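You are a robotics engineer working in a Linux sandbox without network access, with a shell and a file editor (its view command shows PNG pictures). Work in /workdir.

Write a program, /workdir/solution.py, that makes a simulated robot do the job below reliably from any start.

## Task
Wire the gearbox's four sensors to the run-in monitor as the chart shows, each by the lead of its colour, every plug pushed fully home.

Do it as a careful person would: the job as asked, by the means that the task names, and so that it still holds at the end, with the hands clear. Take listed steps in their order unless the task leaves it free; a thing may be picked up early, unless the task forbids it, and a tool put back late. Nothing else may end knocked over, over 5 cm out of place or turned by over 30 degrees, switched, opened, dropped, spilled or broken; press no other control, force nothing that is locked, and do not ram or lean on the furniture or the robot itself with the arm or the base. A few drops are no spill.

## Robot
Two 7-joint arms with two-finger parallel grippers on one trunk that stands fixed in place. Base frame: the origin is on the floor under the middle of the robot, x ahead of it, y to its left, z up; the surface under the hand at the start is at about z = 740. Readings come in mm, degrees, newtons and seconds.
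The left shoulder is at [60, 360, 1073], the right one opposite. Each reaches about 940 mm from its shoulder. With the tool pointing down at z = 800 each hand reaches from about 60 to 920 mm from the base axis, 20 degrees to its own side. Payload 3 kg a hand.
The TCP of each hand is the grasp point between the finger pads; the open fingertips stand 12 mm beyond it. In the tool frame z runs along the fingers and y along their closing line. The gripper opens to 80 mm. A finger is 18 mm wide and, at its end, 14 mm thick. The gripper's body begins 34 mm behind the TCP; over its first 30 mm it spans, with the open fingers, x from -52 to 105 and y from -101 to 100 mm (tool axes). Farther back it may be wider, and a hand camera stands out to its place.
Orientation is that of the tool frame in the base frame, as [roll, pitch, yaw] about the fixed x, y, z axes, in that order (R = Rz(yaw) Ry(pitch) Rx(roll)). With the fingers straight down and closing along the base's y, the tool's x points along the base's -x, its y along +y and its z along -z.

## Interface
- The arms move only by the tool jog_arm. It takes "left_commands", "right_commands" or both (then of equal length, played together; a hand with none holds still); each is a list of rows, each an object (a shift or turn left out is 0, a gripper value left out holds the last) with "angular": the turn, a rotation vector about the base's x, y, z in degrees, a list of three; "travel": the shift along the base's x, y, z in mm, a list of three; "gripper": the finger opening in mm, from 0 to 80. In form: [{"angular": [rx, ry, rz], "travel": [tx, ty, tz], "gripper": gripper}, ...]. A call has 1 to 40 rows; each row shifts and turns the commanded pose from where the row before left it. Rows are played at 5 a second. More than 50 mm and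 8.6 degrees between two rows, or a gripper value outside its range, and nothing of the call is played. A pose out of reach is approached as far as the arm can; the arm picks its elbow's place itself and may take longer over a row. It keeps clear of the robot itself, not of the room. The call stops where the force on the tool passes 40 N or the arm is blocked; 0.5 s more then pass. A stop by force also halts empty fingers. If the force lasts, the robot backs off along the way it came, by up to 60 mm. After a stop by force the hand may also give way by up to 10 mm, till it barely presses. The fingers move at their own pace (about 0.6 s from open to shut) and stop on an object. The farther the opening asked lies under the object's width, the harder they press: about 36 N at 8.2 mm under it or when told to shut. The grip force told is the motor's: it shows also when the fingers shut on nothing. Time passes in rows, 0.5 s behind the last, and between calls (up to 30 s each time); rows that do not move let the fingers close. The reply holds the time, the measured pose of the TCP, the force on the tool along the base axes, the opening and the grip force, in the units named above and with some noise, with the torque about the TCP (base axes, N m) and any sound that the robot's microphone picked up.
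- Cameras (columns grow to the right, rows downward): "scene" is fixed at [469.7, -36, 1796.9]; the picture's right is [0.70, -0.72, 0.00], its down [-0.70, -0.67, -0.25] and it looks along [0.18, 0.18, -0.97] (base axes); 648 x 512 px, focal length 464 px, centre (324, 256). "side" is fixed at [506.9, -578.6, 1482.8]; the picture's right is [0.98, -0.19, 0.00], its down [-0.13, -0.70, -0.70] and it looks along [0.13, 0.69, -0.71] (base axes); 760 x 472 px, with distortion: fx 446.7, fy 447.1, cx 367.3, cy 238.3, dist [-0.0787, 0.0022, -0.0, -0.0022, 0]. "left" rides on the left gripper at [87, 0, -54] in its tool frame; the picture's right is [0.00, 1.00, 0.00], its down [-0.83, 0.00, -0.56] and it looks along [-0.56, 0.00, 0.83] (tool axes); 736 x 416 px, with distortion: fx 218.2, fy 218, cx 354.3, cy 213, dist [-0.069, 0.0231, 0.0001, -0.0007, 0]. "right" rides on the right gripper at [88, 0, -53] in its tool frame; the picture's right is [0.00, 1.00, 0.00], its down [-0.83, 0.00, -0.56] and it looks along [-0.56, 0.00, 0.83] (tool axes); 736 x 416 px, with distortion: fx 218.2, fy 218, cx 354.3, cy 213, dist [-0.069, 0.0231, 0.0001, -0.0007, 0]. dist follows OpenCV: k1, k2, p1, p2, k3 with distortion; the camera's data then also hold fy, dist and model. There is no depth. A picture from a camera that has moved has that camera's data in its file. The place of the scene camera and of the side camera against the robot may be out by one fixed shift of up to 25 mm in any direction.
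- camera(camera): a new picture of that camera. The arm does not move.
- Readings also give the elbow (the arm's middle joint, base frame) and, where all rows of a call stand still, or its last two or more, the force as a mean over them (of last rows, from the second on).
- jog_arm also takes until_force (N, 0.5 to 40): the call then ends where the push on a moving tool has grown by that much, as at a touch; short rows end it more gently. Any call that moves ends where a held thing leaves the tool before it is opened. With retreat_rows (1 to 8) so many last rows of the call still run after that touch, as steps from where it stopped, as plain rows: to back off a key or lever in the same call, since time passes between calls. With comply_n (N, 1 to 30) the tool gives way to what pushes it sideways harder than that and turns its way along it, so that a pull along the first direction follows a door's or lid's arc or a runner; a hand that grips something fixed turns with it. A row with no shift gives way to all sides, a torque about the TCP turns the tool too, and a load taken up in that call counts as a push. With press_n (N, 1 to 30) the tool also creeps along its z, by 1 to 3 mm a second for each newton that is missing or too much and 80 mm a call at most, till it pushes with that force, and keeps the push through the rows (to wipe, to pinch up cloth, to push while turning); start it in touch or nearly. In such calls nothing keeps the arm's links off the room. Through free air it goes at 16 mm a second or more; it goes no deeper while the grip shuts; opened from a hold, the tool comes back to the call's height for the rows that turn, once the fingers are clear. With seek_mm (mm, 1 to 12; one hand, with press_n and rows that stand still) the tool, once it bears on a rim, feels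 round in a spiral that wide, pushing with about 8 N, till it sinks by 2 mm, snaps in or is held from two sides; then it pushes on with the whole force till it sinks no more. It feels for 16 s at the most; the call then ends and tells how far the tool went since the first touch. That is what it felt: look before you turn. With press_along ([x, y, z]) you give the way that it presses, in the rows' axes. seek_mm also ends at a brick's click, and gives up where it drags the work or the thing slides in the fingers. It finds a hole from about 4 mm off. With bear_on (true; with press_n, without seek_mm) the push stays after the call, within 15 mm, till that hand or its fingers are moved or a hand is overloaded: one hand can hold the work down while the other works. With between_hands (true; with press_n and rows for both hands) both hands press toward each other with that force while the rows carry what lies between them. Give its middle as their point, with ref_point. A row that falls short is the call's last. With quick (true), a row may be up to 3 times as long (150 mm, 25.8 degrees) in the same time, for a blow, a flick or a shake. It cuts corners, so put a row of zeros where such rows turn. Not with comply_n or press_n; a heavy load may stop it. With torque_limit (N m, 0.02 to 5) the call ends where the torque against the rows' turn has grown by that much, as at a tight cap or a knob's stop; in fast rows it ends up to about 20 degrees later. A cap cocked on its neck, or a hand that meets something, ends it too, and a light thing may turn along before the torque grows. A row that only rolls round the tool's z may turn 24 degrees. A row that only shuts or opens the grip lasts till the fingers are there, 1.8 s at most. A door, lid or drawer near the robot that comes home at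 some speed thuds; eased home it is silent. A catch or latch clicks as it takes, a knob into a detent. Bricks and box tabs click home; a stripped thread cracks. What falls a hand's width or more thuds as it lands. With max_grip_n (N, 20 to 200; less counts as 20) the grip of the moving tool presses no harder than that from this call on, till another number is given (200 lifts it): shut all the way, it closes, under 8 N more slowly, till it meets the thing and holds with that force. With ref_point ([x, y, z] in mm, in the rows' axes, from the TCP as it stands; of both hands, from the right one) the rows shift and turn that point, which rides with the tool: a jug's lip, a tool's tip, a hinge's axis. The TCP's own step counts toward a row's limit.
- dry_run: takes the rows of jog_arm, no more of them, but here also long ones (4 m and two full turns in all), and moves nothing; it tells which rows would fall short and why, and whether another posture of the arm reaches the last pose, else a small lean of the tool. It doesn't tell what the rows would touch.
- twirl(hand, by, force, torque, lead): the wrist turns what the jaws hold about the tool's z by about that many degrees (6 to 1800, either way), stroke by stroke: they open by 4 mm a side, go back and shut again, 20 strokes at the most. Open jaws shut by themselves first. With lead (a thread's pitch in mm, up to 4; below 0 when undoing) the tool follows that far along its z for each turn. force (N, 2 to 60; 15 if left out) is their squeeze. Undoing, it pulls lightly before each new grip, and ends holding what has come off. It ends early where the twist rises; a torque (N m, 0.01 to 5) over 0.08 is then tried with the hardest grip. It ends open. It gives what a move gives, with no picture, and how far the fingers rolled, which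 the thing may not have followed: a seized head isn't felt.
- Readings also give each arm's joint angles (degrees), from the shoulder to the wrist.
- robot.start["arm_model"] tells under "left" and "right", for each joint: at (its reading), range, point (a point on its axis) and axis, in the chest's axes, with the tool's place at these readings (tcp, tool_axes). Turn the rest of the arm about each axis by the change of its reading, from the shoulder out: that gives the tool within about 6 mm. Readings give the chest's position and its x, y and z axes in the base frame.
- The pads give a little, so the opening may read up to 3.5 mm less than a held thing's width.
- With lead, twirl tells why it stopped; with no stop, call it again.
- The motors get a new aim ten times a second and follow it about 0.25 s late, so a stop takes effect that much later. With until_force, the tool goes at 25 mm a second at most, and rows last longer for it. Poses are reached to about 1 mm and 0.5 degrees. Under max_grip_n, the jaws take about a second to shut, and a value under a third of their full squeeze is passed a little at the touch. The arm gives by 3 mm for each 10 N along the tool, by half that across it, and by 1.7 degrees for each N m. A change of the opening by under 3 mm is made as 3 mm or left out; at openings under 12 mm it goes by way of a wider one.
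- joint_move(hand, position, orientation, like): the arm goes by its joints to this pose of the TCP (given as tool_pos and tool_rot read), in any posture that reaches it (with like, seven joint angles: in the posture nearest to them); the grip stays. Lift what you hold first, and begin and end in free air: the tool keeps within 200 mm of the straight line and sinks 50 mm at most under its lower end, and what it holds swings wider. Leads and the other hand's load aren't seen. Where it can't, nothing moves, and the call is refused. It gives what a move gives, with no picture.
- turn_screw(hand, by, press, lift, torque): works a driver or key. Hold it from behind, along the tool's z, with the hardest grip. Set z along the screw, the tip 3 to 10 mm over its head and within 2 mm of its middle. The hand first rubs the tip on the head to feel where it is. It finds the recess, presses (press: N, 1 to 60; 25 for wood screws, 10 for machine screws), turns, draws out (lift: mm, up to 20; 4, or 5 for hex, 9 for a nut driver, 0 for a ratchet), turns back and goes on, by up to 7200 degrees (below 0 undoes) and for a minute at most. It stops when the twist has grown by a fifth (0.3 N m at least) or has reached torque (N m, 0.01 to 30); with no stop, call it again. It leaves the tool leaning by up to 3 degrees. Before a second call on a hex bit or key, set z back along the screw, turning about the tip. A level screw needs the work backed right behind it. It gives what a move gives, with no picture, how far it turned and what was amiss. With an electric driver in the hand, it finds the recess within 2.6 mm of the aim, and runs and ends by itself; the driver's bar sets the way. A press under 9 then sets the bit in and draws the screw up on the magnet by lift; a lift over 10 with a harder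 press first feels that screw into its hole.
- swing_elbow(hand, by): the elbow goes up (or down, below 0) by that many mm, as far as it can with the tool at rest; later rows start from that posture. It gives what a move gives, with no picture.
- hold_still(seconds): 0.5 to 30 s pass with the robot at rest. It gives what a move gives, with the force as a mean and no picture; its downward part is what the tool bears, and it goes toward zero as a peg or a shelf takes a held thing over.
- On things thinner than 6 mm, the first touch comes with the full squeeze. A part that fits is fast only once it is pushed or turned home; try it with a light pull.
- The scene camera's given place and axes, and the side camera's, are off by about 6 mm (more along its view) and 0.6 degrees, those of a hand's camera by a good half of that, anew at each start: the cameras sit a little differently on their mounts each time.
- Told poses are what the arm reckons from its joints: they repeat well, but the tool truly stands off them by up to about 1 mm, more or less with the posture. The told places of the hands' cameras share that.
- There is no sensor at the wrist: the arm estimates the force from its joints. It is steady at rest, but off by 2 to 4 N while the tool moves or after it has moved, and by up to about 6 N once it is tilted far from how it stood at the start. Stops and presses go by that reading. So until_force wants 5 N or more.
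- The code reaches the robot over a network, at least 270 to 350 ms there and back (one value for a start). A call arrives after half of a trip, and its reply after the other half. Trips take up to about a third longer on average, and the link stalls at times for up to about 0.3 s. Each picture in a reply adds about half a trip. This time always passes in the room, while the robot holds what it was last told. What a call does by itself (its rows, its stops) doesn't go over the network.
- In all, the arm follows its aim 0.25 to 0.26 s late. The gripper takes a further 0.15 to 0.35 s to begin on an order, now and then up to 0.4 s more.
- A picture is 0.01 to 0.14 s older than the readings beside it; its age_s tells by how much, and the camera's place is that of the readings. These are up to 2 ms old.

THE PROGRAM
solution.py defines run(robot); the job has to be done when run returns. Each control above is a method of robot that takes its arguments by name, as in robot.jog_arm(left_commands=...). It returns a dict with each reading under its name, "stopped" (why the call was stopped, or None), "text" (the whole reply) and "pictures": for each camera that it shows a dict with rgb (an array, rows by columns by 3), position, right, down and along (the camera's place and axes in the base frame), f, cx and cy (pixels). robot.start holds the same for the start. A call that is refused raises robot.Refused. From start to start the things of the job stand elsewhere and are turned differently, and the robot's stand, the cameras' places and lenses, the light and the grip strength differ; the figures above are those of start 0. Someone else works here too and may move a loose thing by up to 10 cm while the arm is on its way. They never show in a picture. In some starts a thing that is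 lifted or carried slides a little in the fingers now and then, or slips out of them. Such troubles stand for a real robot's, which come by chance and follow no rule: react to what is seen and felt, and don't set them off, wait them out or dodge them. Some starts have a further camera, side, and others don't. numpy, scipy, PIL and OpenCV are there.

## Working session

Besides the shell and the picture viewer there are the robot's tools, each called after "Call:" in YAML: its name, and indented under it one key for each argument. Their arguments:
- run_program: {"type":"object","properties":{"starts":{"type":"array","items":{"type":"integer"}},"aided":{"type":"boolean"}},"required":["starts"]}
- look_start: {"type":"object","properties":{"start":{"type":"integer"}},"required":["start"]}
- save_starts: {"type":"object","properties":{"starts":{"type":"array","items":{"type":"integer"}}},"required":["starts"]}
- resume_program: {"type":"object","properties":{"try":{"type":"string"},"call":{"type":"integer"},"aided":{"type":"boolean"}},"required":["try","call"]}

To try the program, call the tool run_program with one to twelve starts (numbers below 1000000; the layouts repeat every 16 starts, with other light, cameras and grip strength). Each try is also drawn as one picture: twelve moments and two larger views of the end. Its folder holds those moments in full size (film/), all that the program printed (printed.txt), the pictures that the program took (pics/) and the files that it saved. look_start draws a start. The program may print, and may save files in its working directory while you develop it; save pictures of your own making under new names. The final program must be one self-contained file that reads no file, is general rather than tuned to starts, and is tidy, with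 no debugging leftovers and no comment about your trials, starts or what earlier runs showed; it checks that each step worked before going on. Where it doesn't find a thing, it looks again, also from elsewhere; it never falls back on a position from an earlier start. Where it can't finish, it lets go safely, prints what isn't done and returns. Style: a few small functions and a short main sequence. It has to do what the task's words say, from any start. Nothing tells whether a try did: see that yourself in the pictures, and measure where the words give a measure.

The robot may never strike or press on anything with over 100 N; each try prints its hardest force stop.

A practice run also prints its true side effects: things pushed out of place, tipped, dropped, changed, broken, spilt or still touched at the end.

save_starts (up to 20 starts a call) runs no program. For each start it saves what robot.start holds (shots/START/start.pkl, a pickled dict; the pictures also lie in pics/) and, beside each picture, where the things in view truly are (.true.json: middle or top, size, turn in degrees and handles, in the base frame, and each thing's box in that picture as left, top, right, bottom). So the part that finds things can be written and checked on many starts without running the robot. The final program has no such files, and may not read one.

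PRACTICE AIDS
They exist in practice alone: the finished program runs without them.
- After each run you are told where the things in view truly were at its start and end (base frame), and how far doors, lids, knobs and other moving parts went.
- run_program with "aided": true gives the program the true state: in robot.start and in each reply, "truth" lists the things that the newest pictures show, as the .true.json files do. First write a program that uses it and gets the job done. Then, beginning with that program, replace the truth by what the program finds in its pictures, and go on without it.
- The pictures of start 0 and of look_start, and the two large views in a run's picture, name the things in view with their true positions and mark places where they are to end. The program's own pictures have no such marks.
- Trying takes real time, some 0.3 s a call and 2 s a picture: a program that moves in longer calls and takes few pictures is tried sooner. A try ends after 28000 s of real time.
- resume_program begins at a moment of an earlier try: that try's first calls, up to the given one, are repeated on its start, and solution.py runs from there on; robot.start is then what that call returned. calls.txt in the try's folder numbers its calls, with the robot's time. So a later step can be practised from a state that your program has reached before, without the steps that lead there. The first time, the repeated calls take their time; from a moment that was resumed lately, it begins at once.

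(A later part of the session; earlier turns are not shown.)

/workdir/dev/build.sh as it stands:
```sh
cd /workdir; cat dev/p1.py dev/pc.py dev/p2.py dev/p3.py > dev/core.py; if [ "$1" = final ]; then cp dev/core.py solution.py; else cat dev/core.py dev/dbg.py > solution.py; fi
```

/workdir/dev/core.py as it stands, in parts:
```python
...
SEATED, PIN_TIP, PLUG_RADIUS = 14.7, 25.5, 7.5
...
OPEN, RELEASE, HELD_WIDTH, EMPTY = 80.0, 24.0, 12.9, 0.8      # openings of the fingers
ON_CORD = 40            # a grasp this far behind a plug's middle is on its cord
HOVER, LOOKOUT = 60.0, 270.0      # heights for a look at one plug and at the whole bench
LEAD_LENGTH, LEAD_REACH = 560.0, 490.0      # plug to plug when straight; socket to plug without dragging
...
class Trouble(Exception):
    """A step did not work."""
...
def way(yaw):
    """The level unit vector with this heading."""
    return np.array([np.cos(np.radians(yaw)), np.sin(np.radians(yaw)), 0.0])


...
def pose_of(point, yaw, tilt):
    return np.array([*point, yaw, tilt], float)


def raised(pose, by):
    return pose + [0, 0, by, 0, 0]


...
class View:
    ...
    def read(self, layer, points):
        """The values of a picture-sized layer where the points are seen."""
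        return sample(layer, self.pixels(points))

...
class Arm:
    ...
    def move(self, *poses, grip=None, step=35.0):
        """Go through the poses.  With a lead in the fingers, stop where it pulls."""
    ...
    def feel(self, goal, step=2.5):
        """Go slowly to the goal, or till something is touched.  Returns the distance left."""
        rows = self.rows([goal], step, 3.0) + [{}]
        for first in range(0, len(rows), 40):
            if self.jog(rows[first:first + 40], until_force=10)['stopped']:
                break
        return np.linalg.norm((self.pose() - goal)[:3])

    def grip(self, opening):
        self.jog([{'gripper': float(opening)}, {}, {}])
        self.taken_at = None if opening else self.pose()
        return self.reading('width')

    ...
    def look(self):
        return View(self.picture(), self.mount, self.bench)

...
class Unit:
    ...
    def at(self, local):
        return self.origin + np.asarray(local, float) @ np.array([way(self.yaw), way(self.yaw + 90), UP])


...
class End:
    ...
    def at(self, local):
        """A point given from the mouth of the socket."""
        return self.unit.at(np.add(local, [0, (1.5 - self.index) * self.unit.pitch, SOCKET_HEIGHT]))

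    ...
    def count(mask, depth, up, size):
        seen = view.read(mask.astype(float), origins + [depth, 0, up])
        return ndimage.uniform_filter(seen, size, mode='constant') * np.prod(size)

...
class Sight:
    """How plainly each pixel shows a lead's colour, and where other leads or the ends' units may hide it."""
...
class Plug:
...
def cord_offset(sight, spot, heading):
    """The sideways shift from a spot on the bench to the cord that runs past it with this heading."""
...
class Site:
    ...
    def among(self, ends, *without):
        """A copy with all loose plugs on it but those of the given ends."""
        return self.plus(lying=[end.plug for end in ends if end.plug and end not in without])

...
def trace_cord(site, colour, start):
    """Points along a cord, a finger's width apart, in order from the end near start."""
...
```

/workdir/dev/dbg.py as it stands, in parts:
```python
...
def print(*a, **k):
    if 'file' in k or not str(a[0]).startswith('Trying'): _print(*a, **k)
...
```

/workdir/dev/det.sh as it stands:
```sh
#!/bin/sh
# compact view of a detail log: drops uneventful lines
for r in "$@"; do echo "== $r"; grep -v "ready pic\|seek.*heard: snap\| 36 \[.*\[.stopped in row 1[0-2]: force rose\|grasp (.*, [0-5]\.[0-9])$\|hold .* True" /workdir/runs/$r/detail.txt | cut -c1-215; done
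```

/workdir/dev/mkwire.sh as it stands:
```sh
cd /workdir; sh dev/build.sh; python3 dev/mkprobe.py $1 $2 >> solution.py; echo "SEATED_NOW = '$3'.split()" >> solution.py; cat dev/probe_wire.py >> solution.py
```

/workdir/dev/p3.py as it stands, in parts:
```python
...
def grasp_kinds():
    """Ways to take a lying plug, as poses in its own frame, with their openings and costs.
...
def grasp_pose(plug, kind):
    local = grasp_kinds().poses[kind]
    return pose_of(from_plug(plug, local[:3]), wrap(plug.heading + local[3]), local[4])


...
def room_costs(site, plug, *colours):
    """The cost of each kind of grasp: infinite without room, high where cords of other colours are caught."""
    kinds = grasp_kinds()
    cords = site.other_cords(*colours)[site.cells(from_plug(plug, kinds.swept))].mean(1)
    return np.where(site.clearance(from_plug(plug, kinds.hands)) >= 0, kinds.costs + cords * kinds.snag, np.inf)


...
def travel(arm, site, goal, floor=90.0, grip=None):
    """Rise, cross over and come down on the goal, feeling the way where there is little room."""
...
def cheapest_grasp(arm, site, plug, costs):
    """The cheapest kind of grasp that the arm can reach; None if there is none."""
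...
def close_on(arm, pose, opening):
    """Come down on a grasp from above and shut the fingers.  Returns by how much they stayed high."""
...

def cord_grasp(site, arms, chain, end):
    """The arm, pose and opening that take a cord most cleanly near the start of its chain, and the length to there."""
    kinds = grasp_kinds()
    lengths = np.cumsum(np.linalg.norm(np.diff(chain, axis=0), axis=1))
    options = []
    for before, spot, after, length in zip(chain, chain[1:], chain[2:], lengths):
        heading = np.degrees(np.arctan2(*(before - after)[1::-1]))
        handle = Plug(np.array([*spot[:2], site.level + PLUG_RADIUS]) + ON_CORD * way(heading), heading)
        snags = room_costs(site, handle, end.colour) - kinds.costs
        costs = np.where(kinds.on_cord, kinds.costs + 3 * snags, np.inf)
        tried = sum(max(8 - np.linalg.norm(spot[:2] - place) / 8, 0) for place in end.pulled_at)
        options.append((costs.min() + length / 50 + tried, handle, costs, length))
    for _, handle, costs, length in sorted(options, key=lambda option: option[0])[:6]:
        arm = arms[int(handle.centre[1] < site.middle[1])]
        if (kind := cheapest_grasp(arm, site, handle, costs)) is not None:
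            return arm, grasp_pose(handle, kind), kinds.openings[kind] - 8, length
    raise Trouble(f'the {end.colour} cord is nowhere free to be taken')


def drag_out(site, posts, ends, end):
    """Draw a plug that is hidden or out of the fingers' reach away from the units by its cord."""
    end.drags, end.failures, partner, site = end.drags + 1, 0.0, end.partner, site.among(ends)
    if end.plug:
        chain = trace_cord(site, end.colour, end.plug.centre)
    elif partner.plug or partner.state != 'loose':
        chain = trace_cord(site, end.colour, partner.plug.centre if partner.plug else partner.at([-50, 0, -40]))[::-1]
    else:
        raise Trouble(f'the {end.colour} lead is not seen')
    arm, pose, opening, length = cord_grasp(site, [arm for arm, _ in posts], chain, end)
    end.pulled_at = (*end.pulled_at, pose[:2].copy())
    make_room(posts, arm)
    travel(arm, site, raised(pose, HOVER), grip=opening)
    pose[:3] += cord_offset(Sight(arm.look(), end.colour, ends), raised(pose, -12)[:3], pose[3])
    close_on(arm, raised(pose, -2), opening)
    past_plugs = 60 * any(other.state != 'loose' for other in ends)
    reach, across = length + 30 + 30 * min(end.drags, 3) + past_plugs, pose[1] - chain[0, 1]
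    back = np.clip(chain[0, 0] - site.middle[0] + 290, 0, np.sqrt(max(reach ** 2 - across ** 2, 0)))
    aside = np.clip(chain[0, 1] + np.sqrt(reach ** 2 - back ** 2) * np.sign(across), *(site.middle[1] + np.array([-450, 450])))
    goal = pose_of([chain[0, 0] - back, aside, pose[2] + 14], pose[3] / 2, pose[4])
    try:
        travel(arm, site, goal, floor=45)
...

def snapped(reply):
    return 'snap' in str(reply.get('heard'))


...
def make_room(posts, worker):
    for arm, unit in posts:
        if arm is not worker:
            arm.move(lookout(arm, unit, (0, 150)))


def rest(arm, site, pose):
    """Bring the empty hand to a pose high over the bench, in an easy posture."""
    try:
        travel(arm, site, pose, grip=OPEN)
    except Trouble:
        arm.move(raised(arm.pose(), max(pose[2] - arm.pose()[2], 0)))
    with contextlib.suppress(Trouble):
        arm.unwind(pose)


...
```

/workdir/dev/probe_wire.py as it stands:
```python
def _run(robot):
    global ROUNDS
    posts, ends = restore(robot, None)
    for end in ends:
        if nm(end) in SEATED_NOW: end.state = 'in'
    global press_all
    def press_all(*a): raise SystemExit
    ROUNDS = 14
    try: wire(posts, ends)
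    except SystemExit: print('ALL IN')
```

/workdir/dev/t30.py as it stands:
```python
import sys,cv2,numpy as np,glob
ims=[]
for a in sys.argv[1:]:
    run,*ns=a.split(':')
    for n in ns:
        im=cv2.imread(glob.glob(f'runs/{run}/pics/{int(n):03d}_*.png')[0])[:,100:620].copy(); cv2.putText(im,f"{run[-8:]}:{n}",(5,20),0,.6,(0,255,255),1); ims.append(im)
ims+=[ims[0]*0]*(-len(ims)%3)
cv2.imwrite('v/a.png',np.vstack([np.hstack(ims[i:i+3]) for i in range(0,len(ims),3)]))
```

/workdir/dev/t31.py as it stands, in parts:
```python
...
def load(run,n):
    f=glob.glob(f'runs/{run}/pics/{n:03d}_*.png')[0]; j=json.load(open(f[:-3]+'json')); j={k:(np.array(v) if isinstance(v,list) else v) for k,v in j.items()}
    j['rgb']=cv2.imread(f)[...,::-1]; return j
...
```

View /workdir/v/a.png

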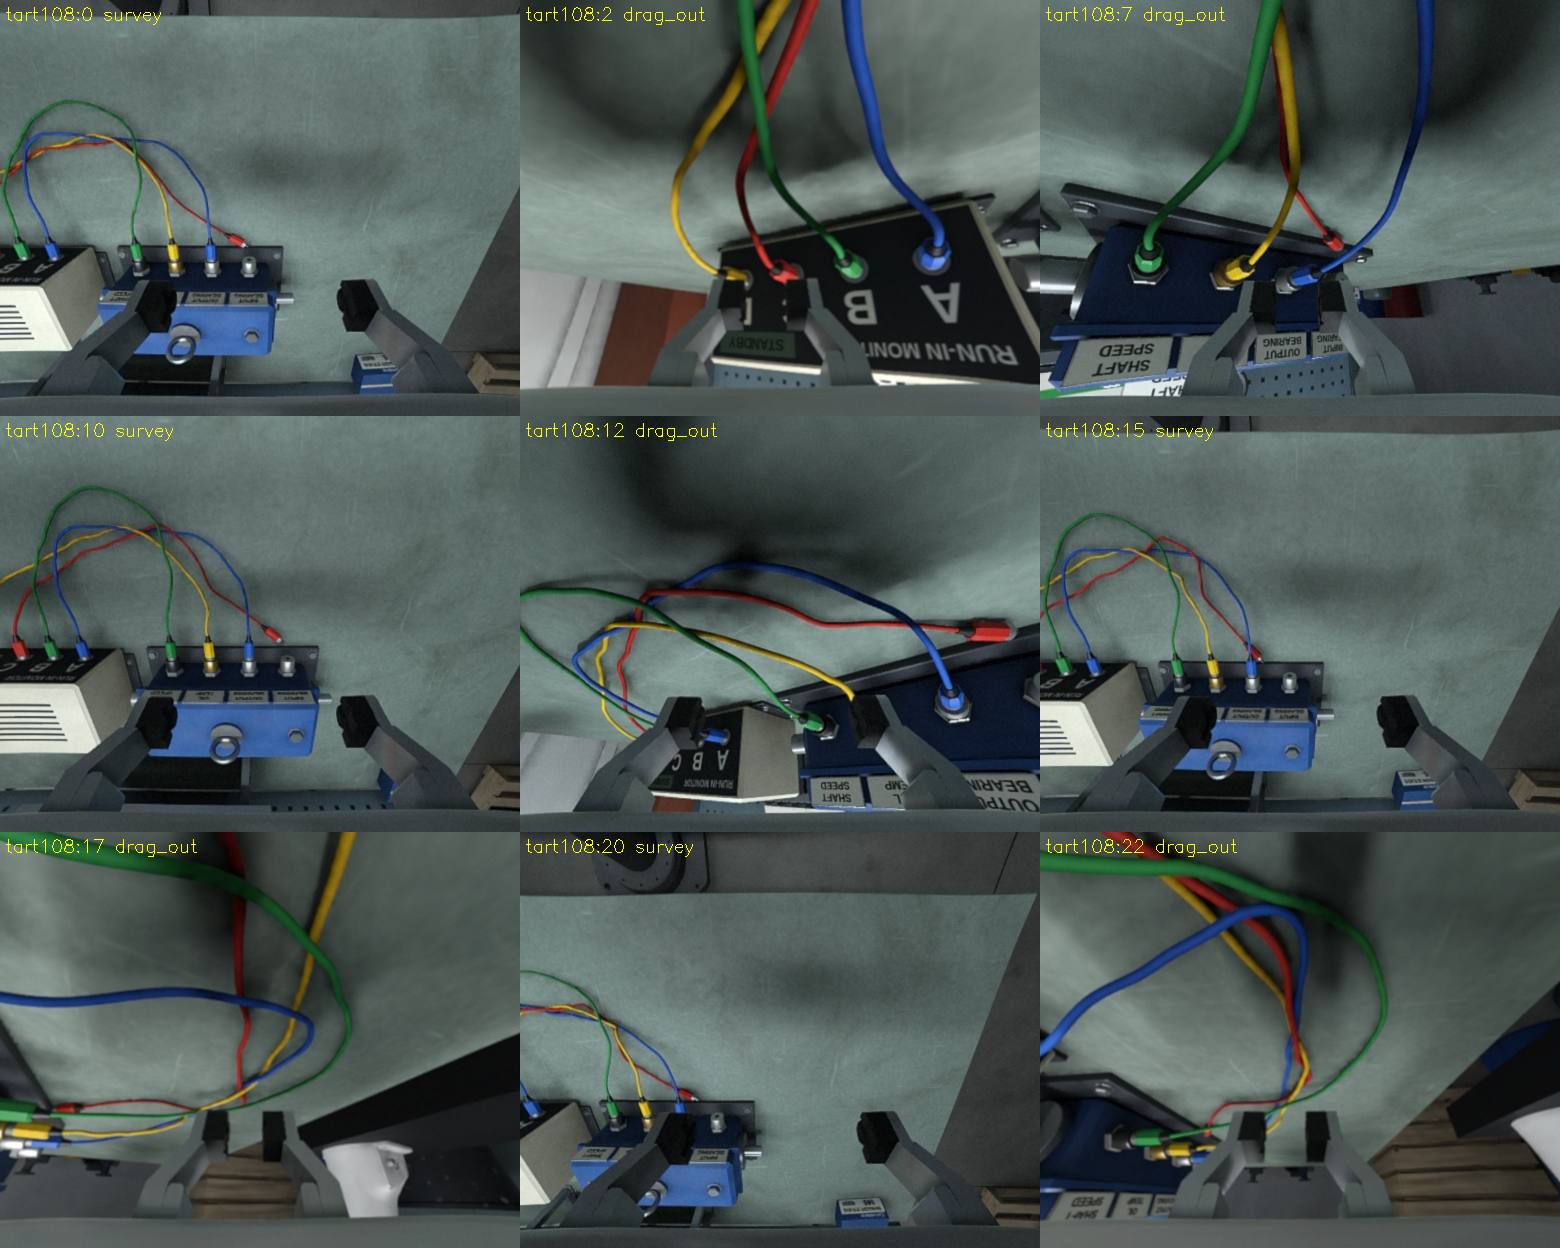

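```bash
cd /workdir && python3 - <<'E'
def sub(f,a,b):
    s=open(f).read(); assert s.count(a)==1,(f,a,s.count(a)); open(f,'w').write(s.replace(a,b))
p3='dev/p3.py'
s=open(p3).read()
a=s.index("def cord_grasp("); b=s.index("def snapped(")
s=s[:a]+'''def cord_grasp(site, arms, chain, end):
    """The arm, pose and opening that take a cord most cleanly near the start of its chain, and the length to there."""
    kinds = grasp_kinds()
    lengths = np.cumsum(np.linalg.norm(np.diff(chain, axis=0), axis=1))
    options = []
    for before, spot, after, length in zip(chain, chain[1:], chain[2:], lengths):
        heading = np.degrees(np.arctan2(*(before - after)[1::-1]))
        handle = Plug(np.array([*spot[:2], site.level + PLUG_RADIUS]) + ON_CORD * way(heading), heading)
        snags = room_costs(site, handle, end.colour) - kinds.costs
        costs = np.where(kinds.on_cord, kinds.costs + 3 * snags, np.inf)
        tried = sum(max(8 - np.linalg.norm(spot[:2] - place) / 8, 0) for place in end.pulled_at)
        tethered = 0 if end.partner.state == 'loose' else max(length - LEAD_LENGTH / 2, 0) / 2
        options.append((costs.min() + length / 50 + tried + tethered, handle, costs, length))
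    for _, handle, costs, length in sorted(options, key=lambda option: option[0])[:6]:
        arm = arms[int(handle.centre[1] < site.middle[1])]
        if (kind := cheapest_grasp(arm, site, handle, costs)) is not None:
            return arm, grasp_pose(handle, kind), kinds.openings[kind] - 8, length
    raise Trouble(f'the {end.colour} cord is nowhere free to be taken')


def drawn_back(site, pose, point, reach):
    """The pose taken toward the robot, and where the bench ends also aside, till it is this far from the point."""
    across = pose[1] - point[1]
    back = np.clip(point[0] - site.middle[0] + 290, 0, np.sqrt(max(reach ** 2 - across ** 2, 0)))
    aside = point[1] + np.sqrt(reach ** 2 - back ** 2) * np.sign(across) - site.middle[1]
    return pose_of([point[0] - back, site.middle[1] + np.clip(aside, -450, 450), pose[2] + 14], pose[3] / 2, pose[4])


def drag_out(site, posts, ends, end):
    """Draw a plug that is hidden or out of the fingers' reach away from the units by its cord."""
    end.drags, end.failures, partner, site = end.drags + 1, 0.0, end.partner, site.among(ends)
    if end.plug:
        chain = trace_cord(site, end.colour, end.plug.centre)
    elif partner.plug or partner.state != 'loose':
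        chain = trace_cord(site, end.colour, partner.plug.centre if partner.plug else partner.at([-50, 0, -40]))[::-1]
    else:
        raise Trouble(f'the {end.colour} lead is not seen')
    arm, pose, opening, length = cord_grasp(site, [arm for arm, _ in posts], chain, end)
    end.pulled_at = (*end.pulled_at, pose[:2].copy())
    make_room(posts, arm)
    travel(arm, site, raised(pose, HOVER), grip=opening)
    pose[:3] += cord_offset(Sight(arm.look(), end.colour, ends), raised(pose, -12)[:3], pose[3])
    close_on(arm, raised(pose, -2), opening)
    pull = 30 + 30 * min(end.drags, 2) + 60 * any(other.state != 'loose' for other in ends)
    try:
        travel(arm, site, drawn_back(site, pose, chain[0], length + pull), floor=45)
    finally:
        arm.grip(RELEASE)


'''+s[b:]
open(p3,'w').write(s)
sub(p3,"""        arm.move(raised(arm.pose(), max(pose[2] - arm.pose()[2], 0)))
    with contextlib""","""        if arm.feel(pose_of([*arm.pose()[:2], max(pose[2], arm.pose()[2])], 0, 0), step=20) > 40:
            raise
    with contextlib""")
E
sh dev/mkwire.sh 039_start108 24 "bg bm rm yg ym gg gm"; awk '$2>1610' runs/043_start108/calls.txt | head -3
```

```text
716 1611.7 s jog_arm
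717 1612.7 s jog_arm
718 1613.7 s jog_arm
```

Call:
resume_program:
  try: "038_start108"
  call: 311

```text
start 108: the program ran to its end; ended at 1067 s after 145 calls; force stops 0; side effects: none; picture: runs/044_start108/film.png
truly, at the start (base frame, mm): red lead middle [561.0, 48.0, 743.0]; red plug middle [578.0, 332.0, 747.0], turned -3.0 degrees; red plug middle [542.0, -236.0, 747.0], turned -3.0 degrees; blue lead middle [548.0, 215.0, 743.0]; blue plug middle [581.0, 498.0, 747.0], turned -6.0 degrees; blue plug middle [517.0, -68.0, 747.0], turned -6.0 degrees; yellow lead middle [498.0, 119.0, 743.0]; yellow plug middle [509.0, 403.0, 747.0], turned -2.0 degrees; yellow plug middle [488.0, -166.0, 747.0], turned -2.0 degrees; green lead middle [385.0, 162.0, 743.0]; green plug middle [363.0, 446.0, 747.0], turned 5.0 degrees; green plug middle [406.0, -122.0, 747.0], turned 5.0 degrees
truly, at the end (base frame, mm): red lead middle [534.0, 190.0, 760.0]; red plug middle [620.0, 390.0, 786.0], turned -89.0 degrees; red plug middle [619.0, -35.0, 785.0], turned 92.0 degrees; blue lead middle [495.0, 182.0, 758.0]; blue plug middle [620.0, 330.0, 786.0], turned -88.0 degrees; blue plug middle [620.0, 68.0, 786.0], turned 91.0 degrees; yellow lead middle [503.0, 102.0, 759.0]; yellow plug middle [619.0, 269.0, 786.0], turned -88.0 degrees; yellow plug middle [619.0, -88.0, 785.0], turned 93.0 degrees; green lead middle [478.0, 114.0, 759.0]; green plug middle [620.0, 210.0, 786.0], turned -88.0 degrees; green plug middle [620.0, 16.0, 785.0], turned 94.0 degrees
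ALL IN
rg:drag T rg:drag T rg:drag T rg T T T T
```

```bash
cd /workdir; sh dev/det.sh $(ls runs | tail -1) | grep -v inspect | cut -c1-150 | head -90
```

```text
== 044_start108
t=777.0 pic0 rg[-15,70]56
  -> drag rg
   grasp ([-40.0, 0.0, 7.65449273936192, -10.0, 20.0], 64.3)
   cord left [514.8 250.7 755.5  21.6  20. ] 239 36
   TROUBLE the cord is not lying as it was seen
t=832.9 pic5 rg[-15,69]51
  -> drag rg
   grasp ([-40.0, 0.0, 8.192304845413265, -10.0, 30.0], 27.3)
   cord left [546.8 274.7 756.   32.3  30. ] 171 36
   offset pic7 [ 2.7 -4.2 -0. ]
     jog l 863.1 12 [533.2 262.5 816.3  30.4  30.8] [ 6.4  2.9 -2.8] 4.4 ['stopped in row 2: force rose']
   TROUBLE the left arm stopped in row 2 (left hand): the force on the tool changed by as much as was asked; the commande
t=909.4 pic10 rg[-19,63]44
  -> drag rg
   grasp ([-40.0, 0.0, 7.65449273936192, -60.0, 20.0], 44.0)
   cord left [502.8 264.7 755.5 -37.2  20. ] 151 30
   offset pic12 [1.2 1.6 0. ]
   dragged [array([344.9, 230. , 769.3, -18.7,  20. ])]
     jog l 950.6 10 [346.  229.6 890.5 -18.7  20. ] [ 0.8  0.7 -0.7] 24.5 ['left hand out of reach, approached as far as the arm can: row 7 (row 7: jo
     jog l 951.6 None [346.3 230.4 892.6 -18.7  19.9] [ 0.3  0.2 -0.9] 24.5 ['left hand out of reach, approached as far as the arm can: row 1 (row 1: 
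   TROUBLE the left arm cannot reach its goal
t=965.0 pic13 rg[-142,-41]11
  -> plug rg
   grasp ([-9.0, 0.0, 7.65449273936192, -50.0, 20.0], 8.2)
     jog l 1018.3 10 [599.2 389.7 924.6   0.4  18.9] [-0.4  1.4 -0.1] 23.8 ['left hand out of reach, approached as far as the arm can: row 6 (row 6: j
     jog l 1019.3 None [597.6 389.  932.2   0.5  19.4] [ 0.1  2.2 -0.1] 23.8 ['left hand out of reach, approached as far as the arm can: row 1 (row 1:
   TROUBLE the left arm cannot reach its goal
     jog l 1020.3 10 [597.8 389.2 932.    0.5  19.4] [ 0.1  2.2 -0.3] 23.8 ['left hand out of reach, approached as far as the arm can: row 1 (row 1: j
     jog l 1021.5 10 [596.6 389.1 940.6   0.5  20.3] [-0.9  1.9 -1.2] 23.8 ['left hand out of reach, approached as far as the arm can: row 1 (row 1: j
     jog l 1022.5 None [595.6 389.  946.9   0.5  20.6] [-0.2  1.9 -0.4] 23.8 ['left hand out of reach, approached as far as the arm can: row 1 (row 1:
   TROUBLE the left arm cannot reach its goal
     jog l 1023.5 10 [594.8 389.3 946.8   0.5  20.7] [ 0.1  1.4 -0.6] 23.8 ['left hand out of reach, approached as far as the arm can: row 1 (row 1: j
     jog l 1024.5 10 [593.2 389.2 953.5   0.5  21. ] [-0.1  1.2  0. ] 23.8 ['left hand out of reach, approached as far as the arm can: row 1 (row 1: j
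     jog l 1027.9 None [592.2 388.7 961.3   0.6  21.7] [-0.5  0.6  0. ] 79.9 ['left hand out of reach, approached as far as the arm can: row 1 (row 1:
   TROUBLE the left arm cannot reach its goal
     jog l 1028.9 10 [592.2 388.7 961.3   0.6  21.7] [-0.6  0.6  0. ] 79.9 ['left hand out of reach, approached as far as the arm can: row 1 (row 1: j
     jog l 1030.0 10 [591.3 388.6 967.2   0.6  22.3] [-0.7 -0.1 -1. ] 79.9 ['left hand out of reach, approached as far as the arm can: row 1 (row 1: j
     jog l 1032.6 None [590.3 388.6 974.2   0.6  22.8] [-0.7  1.1 -0.7] 79.9 ['left hand out of reach, approached as far as the arm can: row 1 (row 1:
   TROUBLE the left arm cannot reach its goal
     jog l 1033.6 10 [590.3 388.6 974.2   0.5  22.8] [-0.8  0.9 -0.6] 79.9 ['left hand out of reach, approached as far as the arm can: row 1 (row 1: j
   unwind left [155, -18, -153, 109, 165, -33, -169] [93, 19, -94, 126, 19, 69, -12] None
t=1065.5 pic18 
```

```bash
cd /workdir && python3 - <<'E'
import pickle,numpy as np
for l in pickle.load(open('runs/044_start108/log.pkl','rb')):
    if l['side']=='left': print(l['n'],l['tag'],l['tcp'].round(),l['joints'].round())
E
grep "out of reach" runs/044_start108/detail.txt | cut -c1-250 | sed -n '1p;3p;6p'; python3 - <<'E'
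import pickle,glob
s=pickle.load(open(sorted(glob.glob('/workdir/shots/*/start.pkl'))[0],'rb'))
print([j['range'] for j in s['arm_model']['left']['joints']] if 'joints' in s['arm_model']['left'] else s['arm_model']['left'])
E
```

```text
0 survey [ 508.  400. 1010.] [  99.   21. -107.  132.   19.   68.  -20.]
2 drag_out [515. 250. 816.] [ 78.  33. -47. 144.  72.   6. -12.]
3 inspect [589. 322. 905.] [ 65.  18. -58. 137.  32.  27. -18.]
5 survey [ 458.  489. 1010.] [ 102.   23. -121.  138.   16.   66.  -31.]
7 drag_out [546. 274. 817.] [ 72.  37. -43. 142.  62.  -4.   9.]
8 inspect [590. 285. 904.] [ 74.  24. -64. 135.  40.  30. -19.]
10 survey [ 539.  339. 1010.] [ 93.  19. -94. 126.  19.  69. -12.]
12 drag_out [503. 265. 815.] [  57.   21.  -36.  144.   93.   16. -103.]
13 survey [ 539.  340. 1010.] [ 93.  19. -94. 126.  19.  69. -13.]
15 pick [484. 256. 816.] [ 153.  -19. -146.  158.   -5.  -11.  -30.]
16 inspect [590. 284. 905.] [ 75.  24. -64. 135.  40.  30. -19.]
18 survey [ 539.  339. 1010.] [ 93.  19. -94. 126.  19.  69. -13.]
     jog l 950.6 10 [346.  229.6 890.5 -18.7  20. ] [ 0.8  0.7 -0.7] 24.5 ['left hand out of reach, approached as far as the arm can: row 7 (row 7: joint 4 at its end (1 is at the shoulder); short by 9.0 mm']
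     jog l 1018.3 10 [599.2 389.7 924.6   0.4  18.9] [-0.4  1.4 -0.1] 23.8 ['left hand out of reach, approached as far as the arm can: row 6 (row 6: joint 5, 6 at its end (1 is at the shoulder); short by 11.']
     jog l 1021.5 10 [596.6 389.1 940.6   0.5  20.3] [-0.9  1.9 -1.2] 23.8 ['left hand out of reach, approached as far as the arm can: row 1 (row 1: joint 5, 6 at its end (1 is at the shoulder); short by 11.']
{'at': [1.09, -22.69, 0.35, 133.57, 0.12, 69.12, 1.39], 'range': [[-164.0, 164.0], [-99.0, 99.0], [-164.0, 164.0], [6.0, 174.0], [-164.0, 164.0], [-33.0, 179.0], [-209.0, 119.0]], 'point': [[60.0, 360.0, 0.0], [60.0, 360.0, 0.0], [-61.9, 362.3, 291.5], [14.2, 360.4, 323.4], [402.3, 350.9, 263.6], [402.3, 350.9, 263.6], [490.3, 348.9, 156.6]], 'axis': [[0.0, 0.0, -1.0], [0.019, 0.9998, 0.0], [0.3857, -0.0073, -0.9226], [0.0246, 0.9997, 0.0024], [-0.9341, 0.0222, 0.3564], [0.0239, 0.9997, 0.0005], [-0.0001, -0.0005, 1.0]], 'slides': [False, False, False, False, False, False, False], 'tcp': [490.3, 348.9, 56.6], 'tool_axes': [[-1.0, -0.0004, -0.0001], [-0.0004, 1.0, 0.0005], [0.0001, 0.0005, -1.0]]}
```

```bash
cd /workdir && python3 - <<'E'
def sub(f,a,b):
    s=open(f).read(); assert s.count(a)==1,(f,a,s.count(a)); open(f,'w').write(s.replace(a,b))
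sub('dev/p3.py',"""        if arm.feel(pose_of([*arm.pose()[:2], max(pose[2], arm.pose()[2])], 0, 0), step=20) > 40:
            raise
""","""        arm.feel(pose, step=20)
        if arm.pose()[2] < pose[2] - 40:
            raise
""")
E
ls runs/038_start101/pics/*.png | xargs -n1 basename | sed 's/.png//;s/_left/l/;s/_right/r/' | tr '\n' ' '
```

```text
000l 000r 000_scene 000_side 002r 004r 007r 009l 012l 014l 017l 019l 022l 027r 029r 032r 037l 041r 046l 057l 058r 065l 092l 093r 099r 124l 125r 131r 156l 157r 163l 179l 183r 192l 193r 199l 215l 219r 228l 229r 234l 254l 258r 267l 268r 273l 293l 294r 299l 314l 319r 327l 328r 349l 350r 356l 371l 375r 383l 384r 408l 412r 420l 421r 439l 443r 452l 453r 459l 478l 479r 484l 505l 506r 514r 535l 536r 541r 563l 564r 570l 588l 589r 596l 615l 616r 621l 642l 643r 648l 669l 670r 757l 761r 
```

```bash
cd /workdir && python3 dev/t30.py 038_start101:57:156:163:192:199:228:267:293:327:349:383:420:452:478:505
```

```text
(no output)
```

View /workdir/v/a.png

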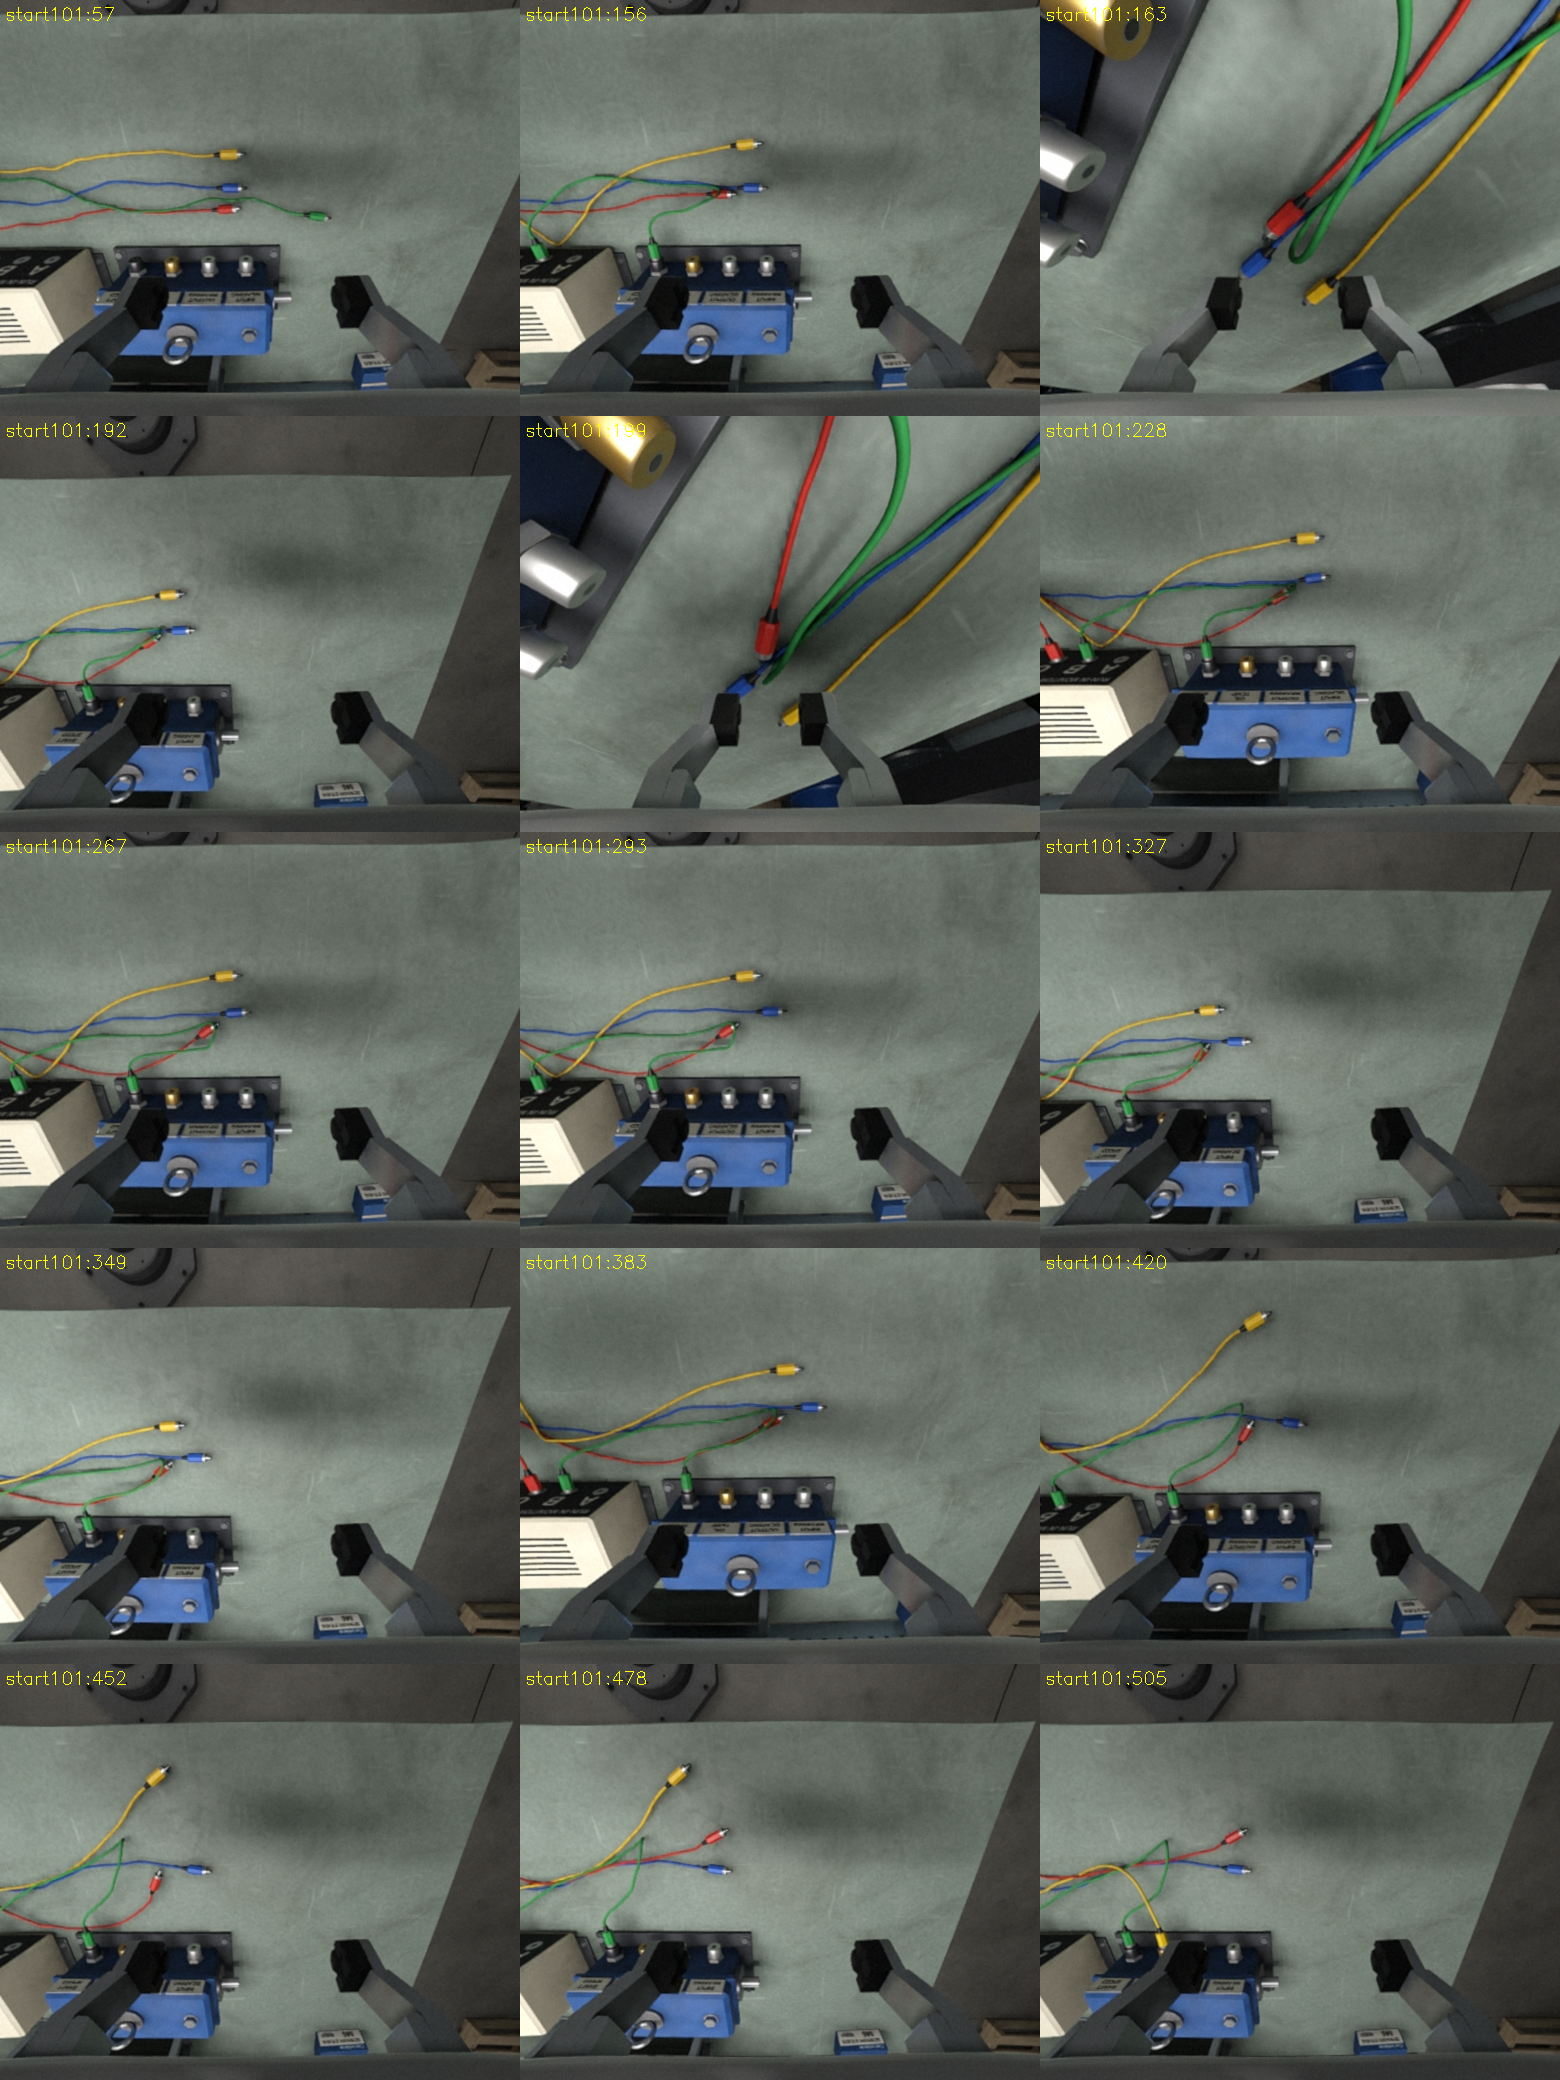

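```bash
cd /workdir && sh dev/build.sh && python3 -c "import ast;ast.parse(open('solution.py').read())" && awk 'length>120' dev/core.py
```

```text
(no output)
```

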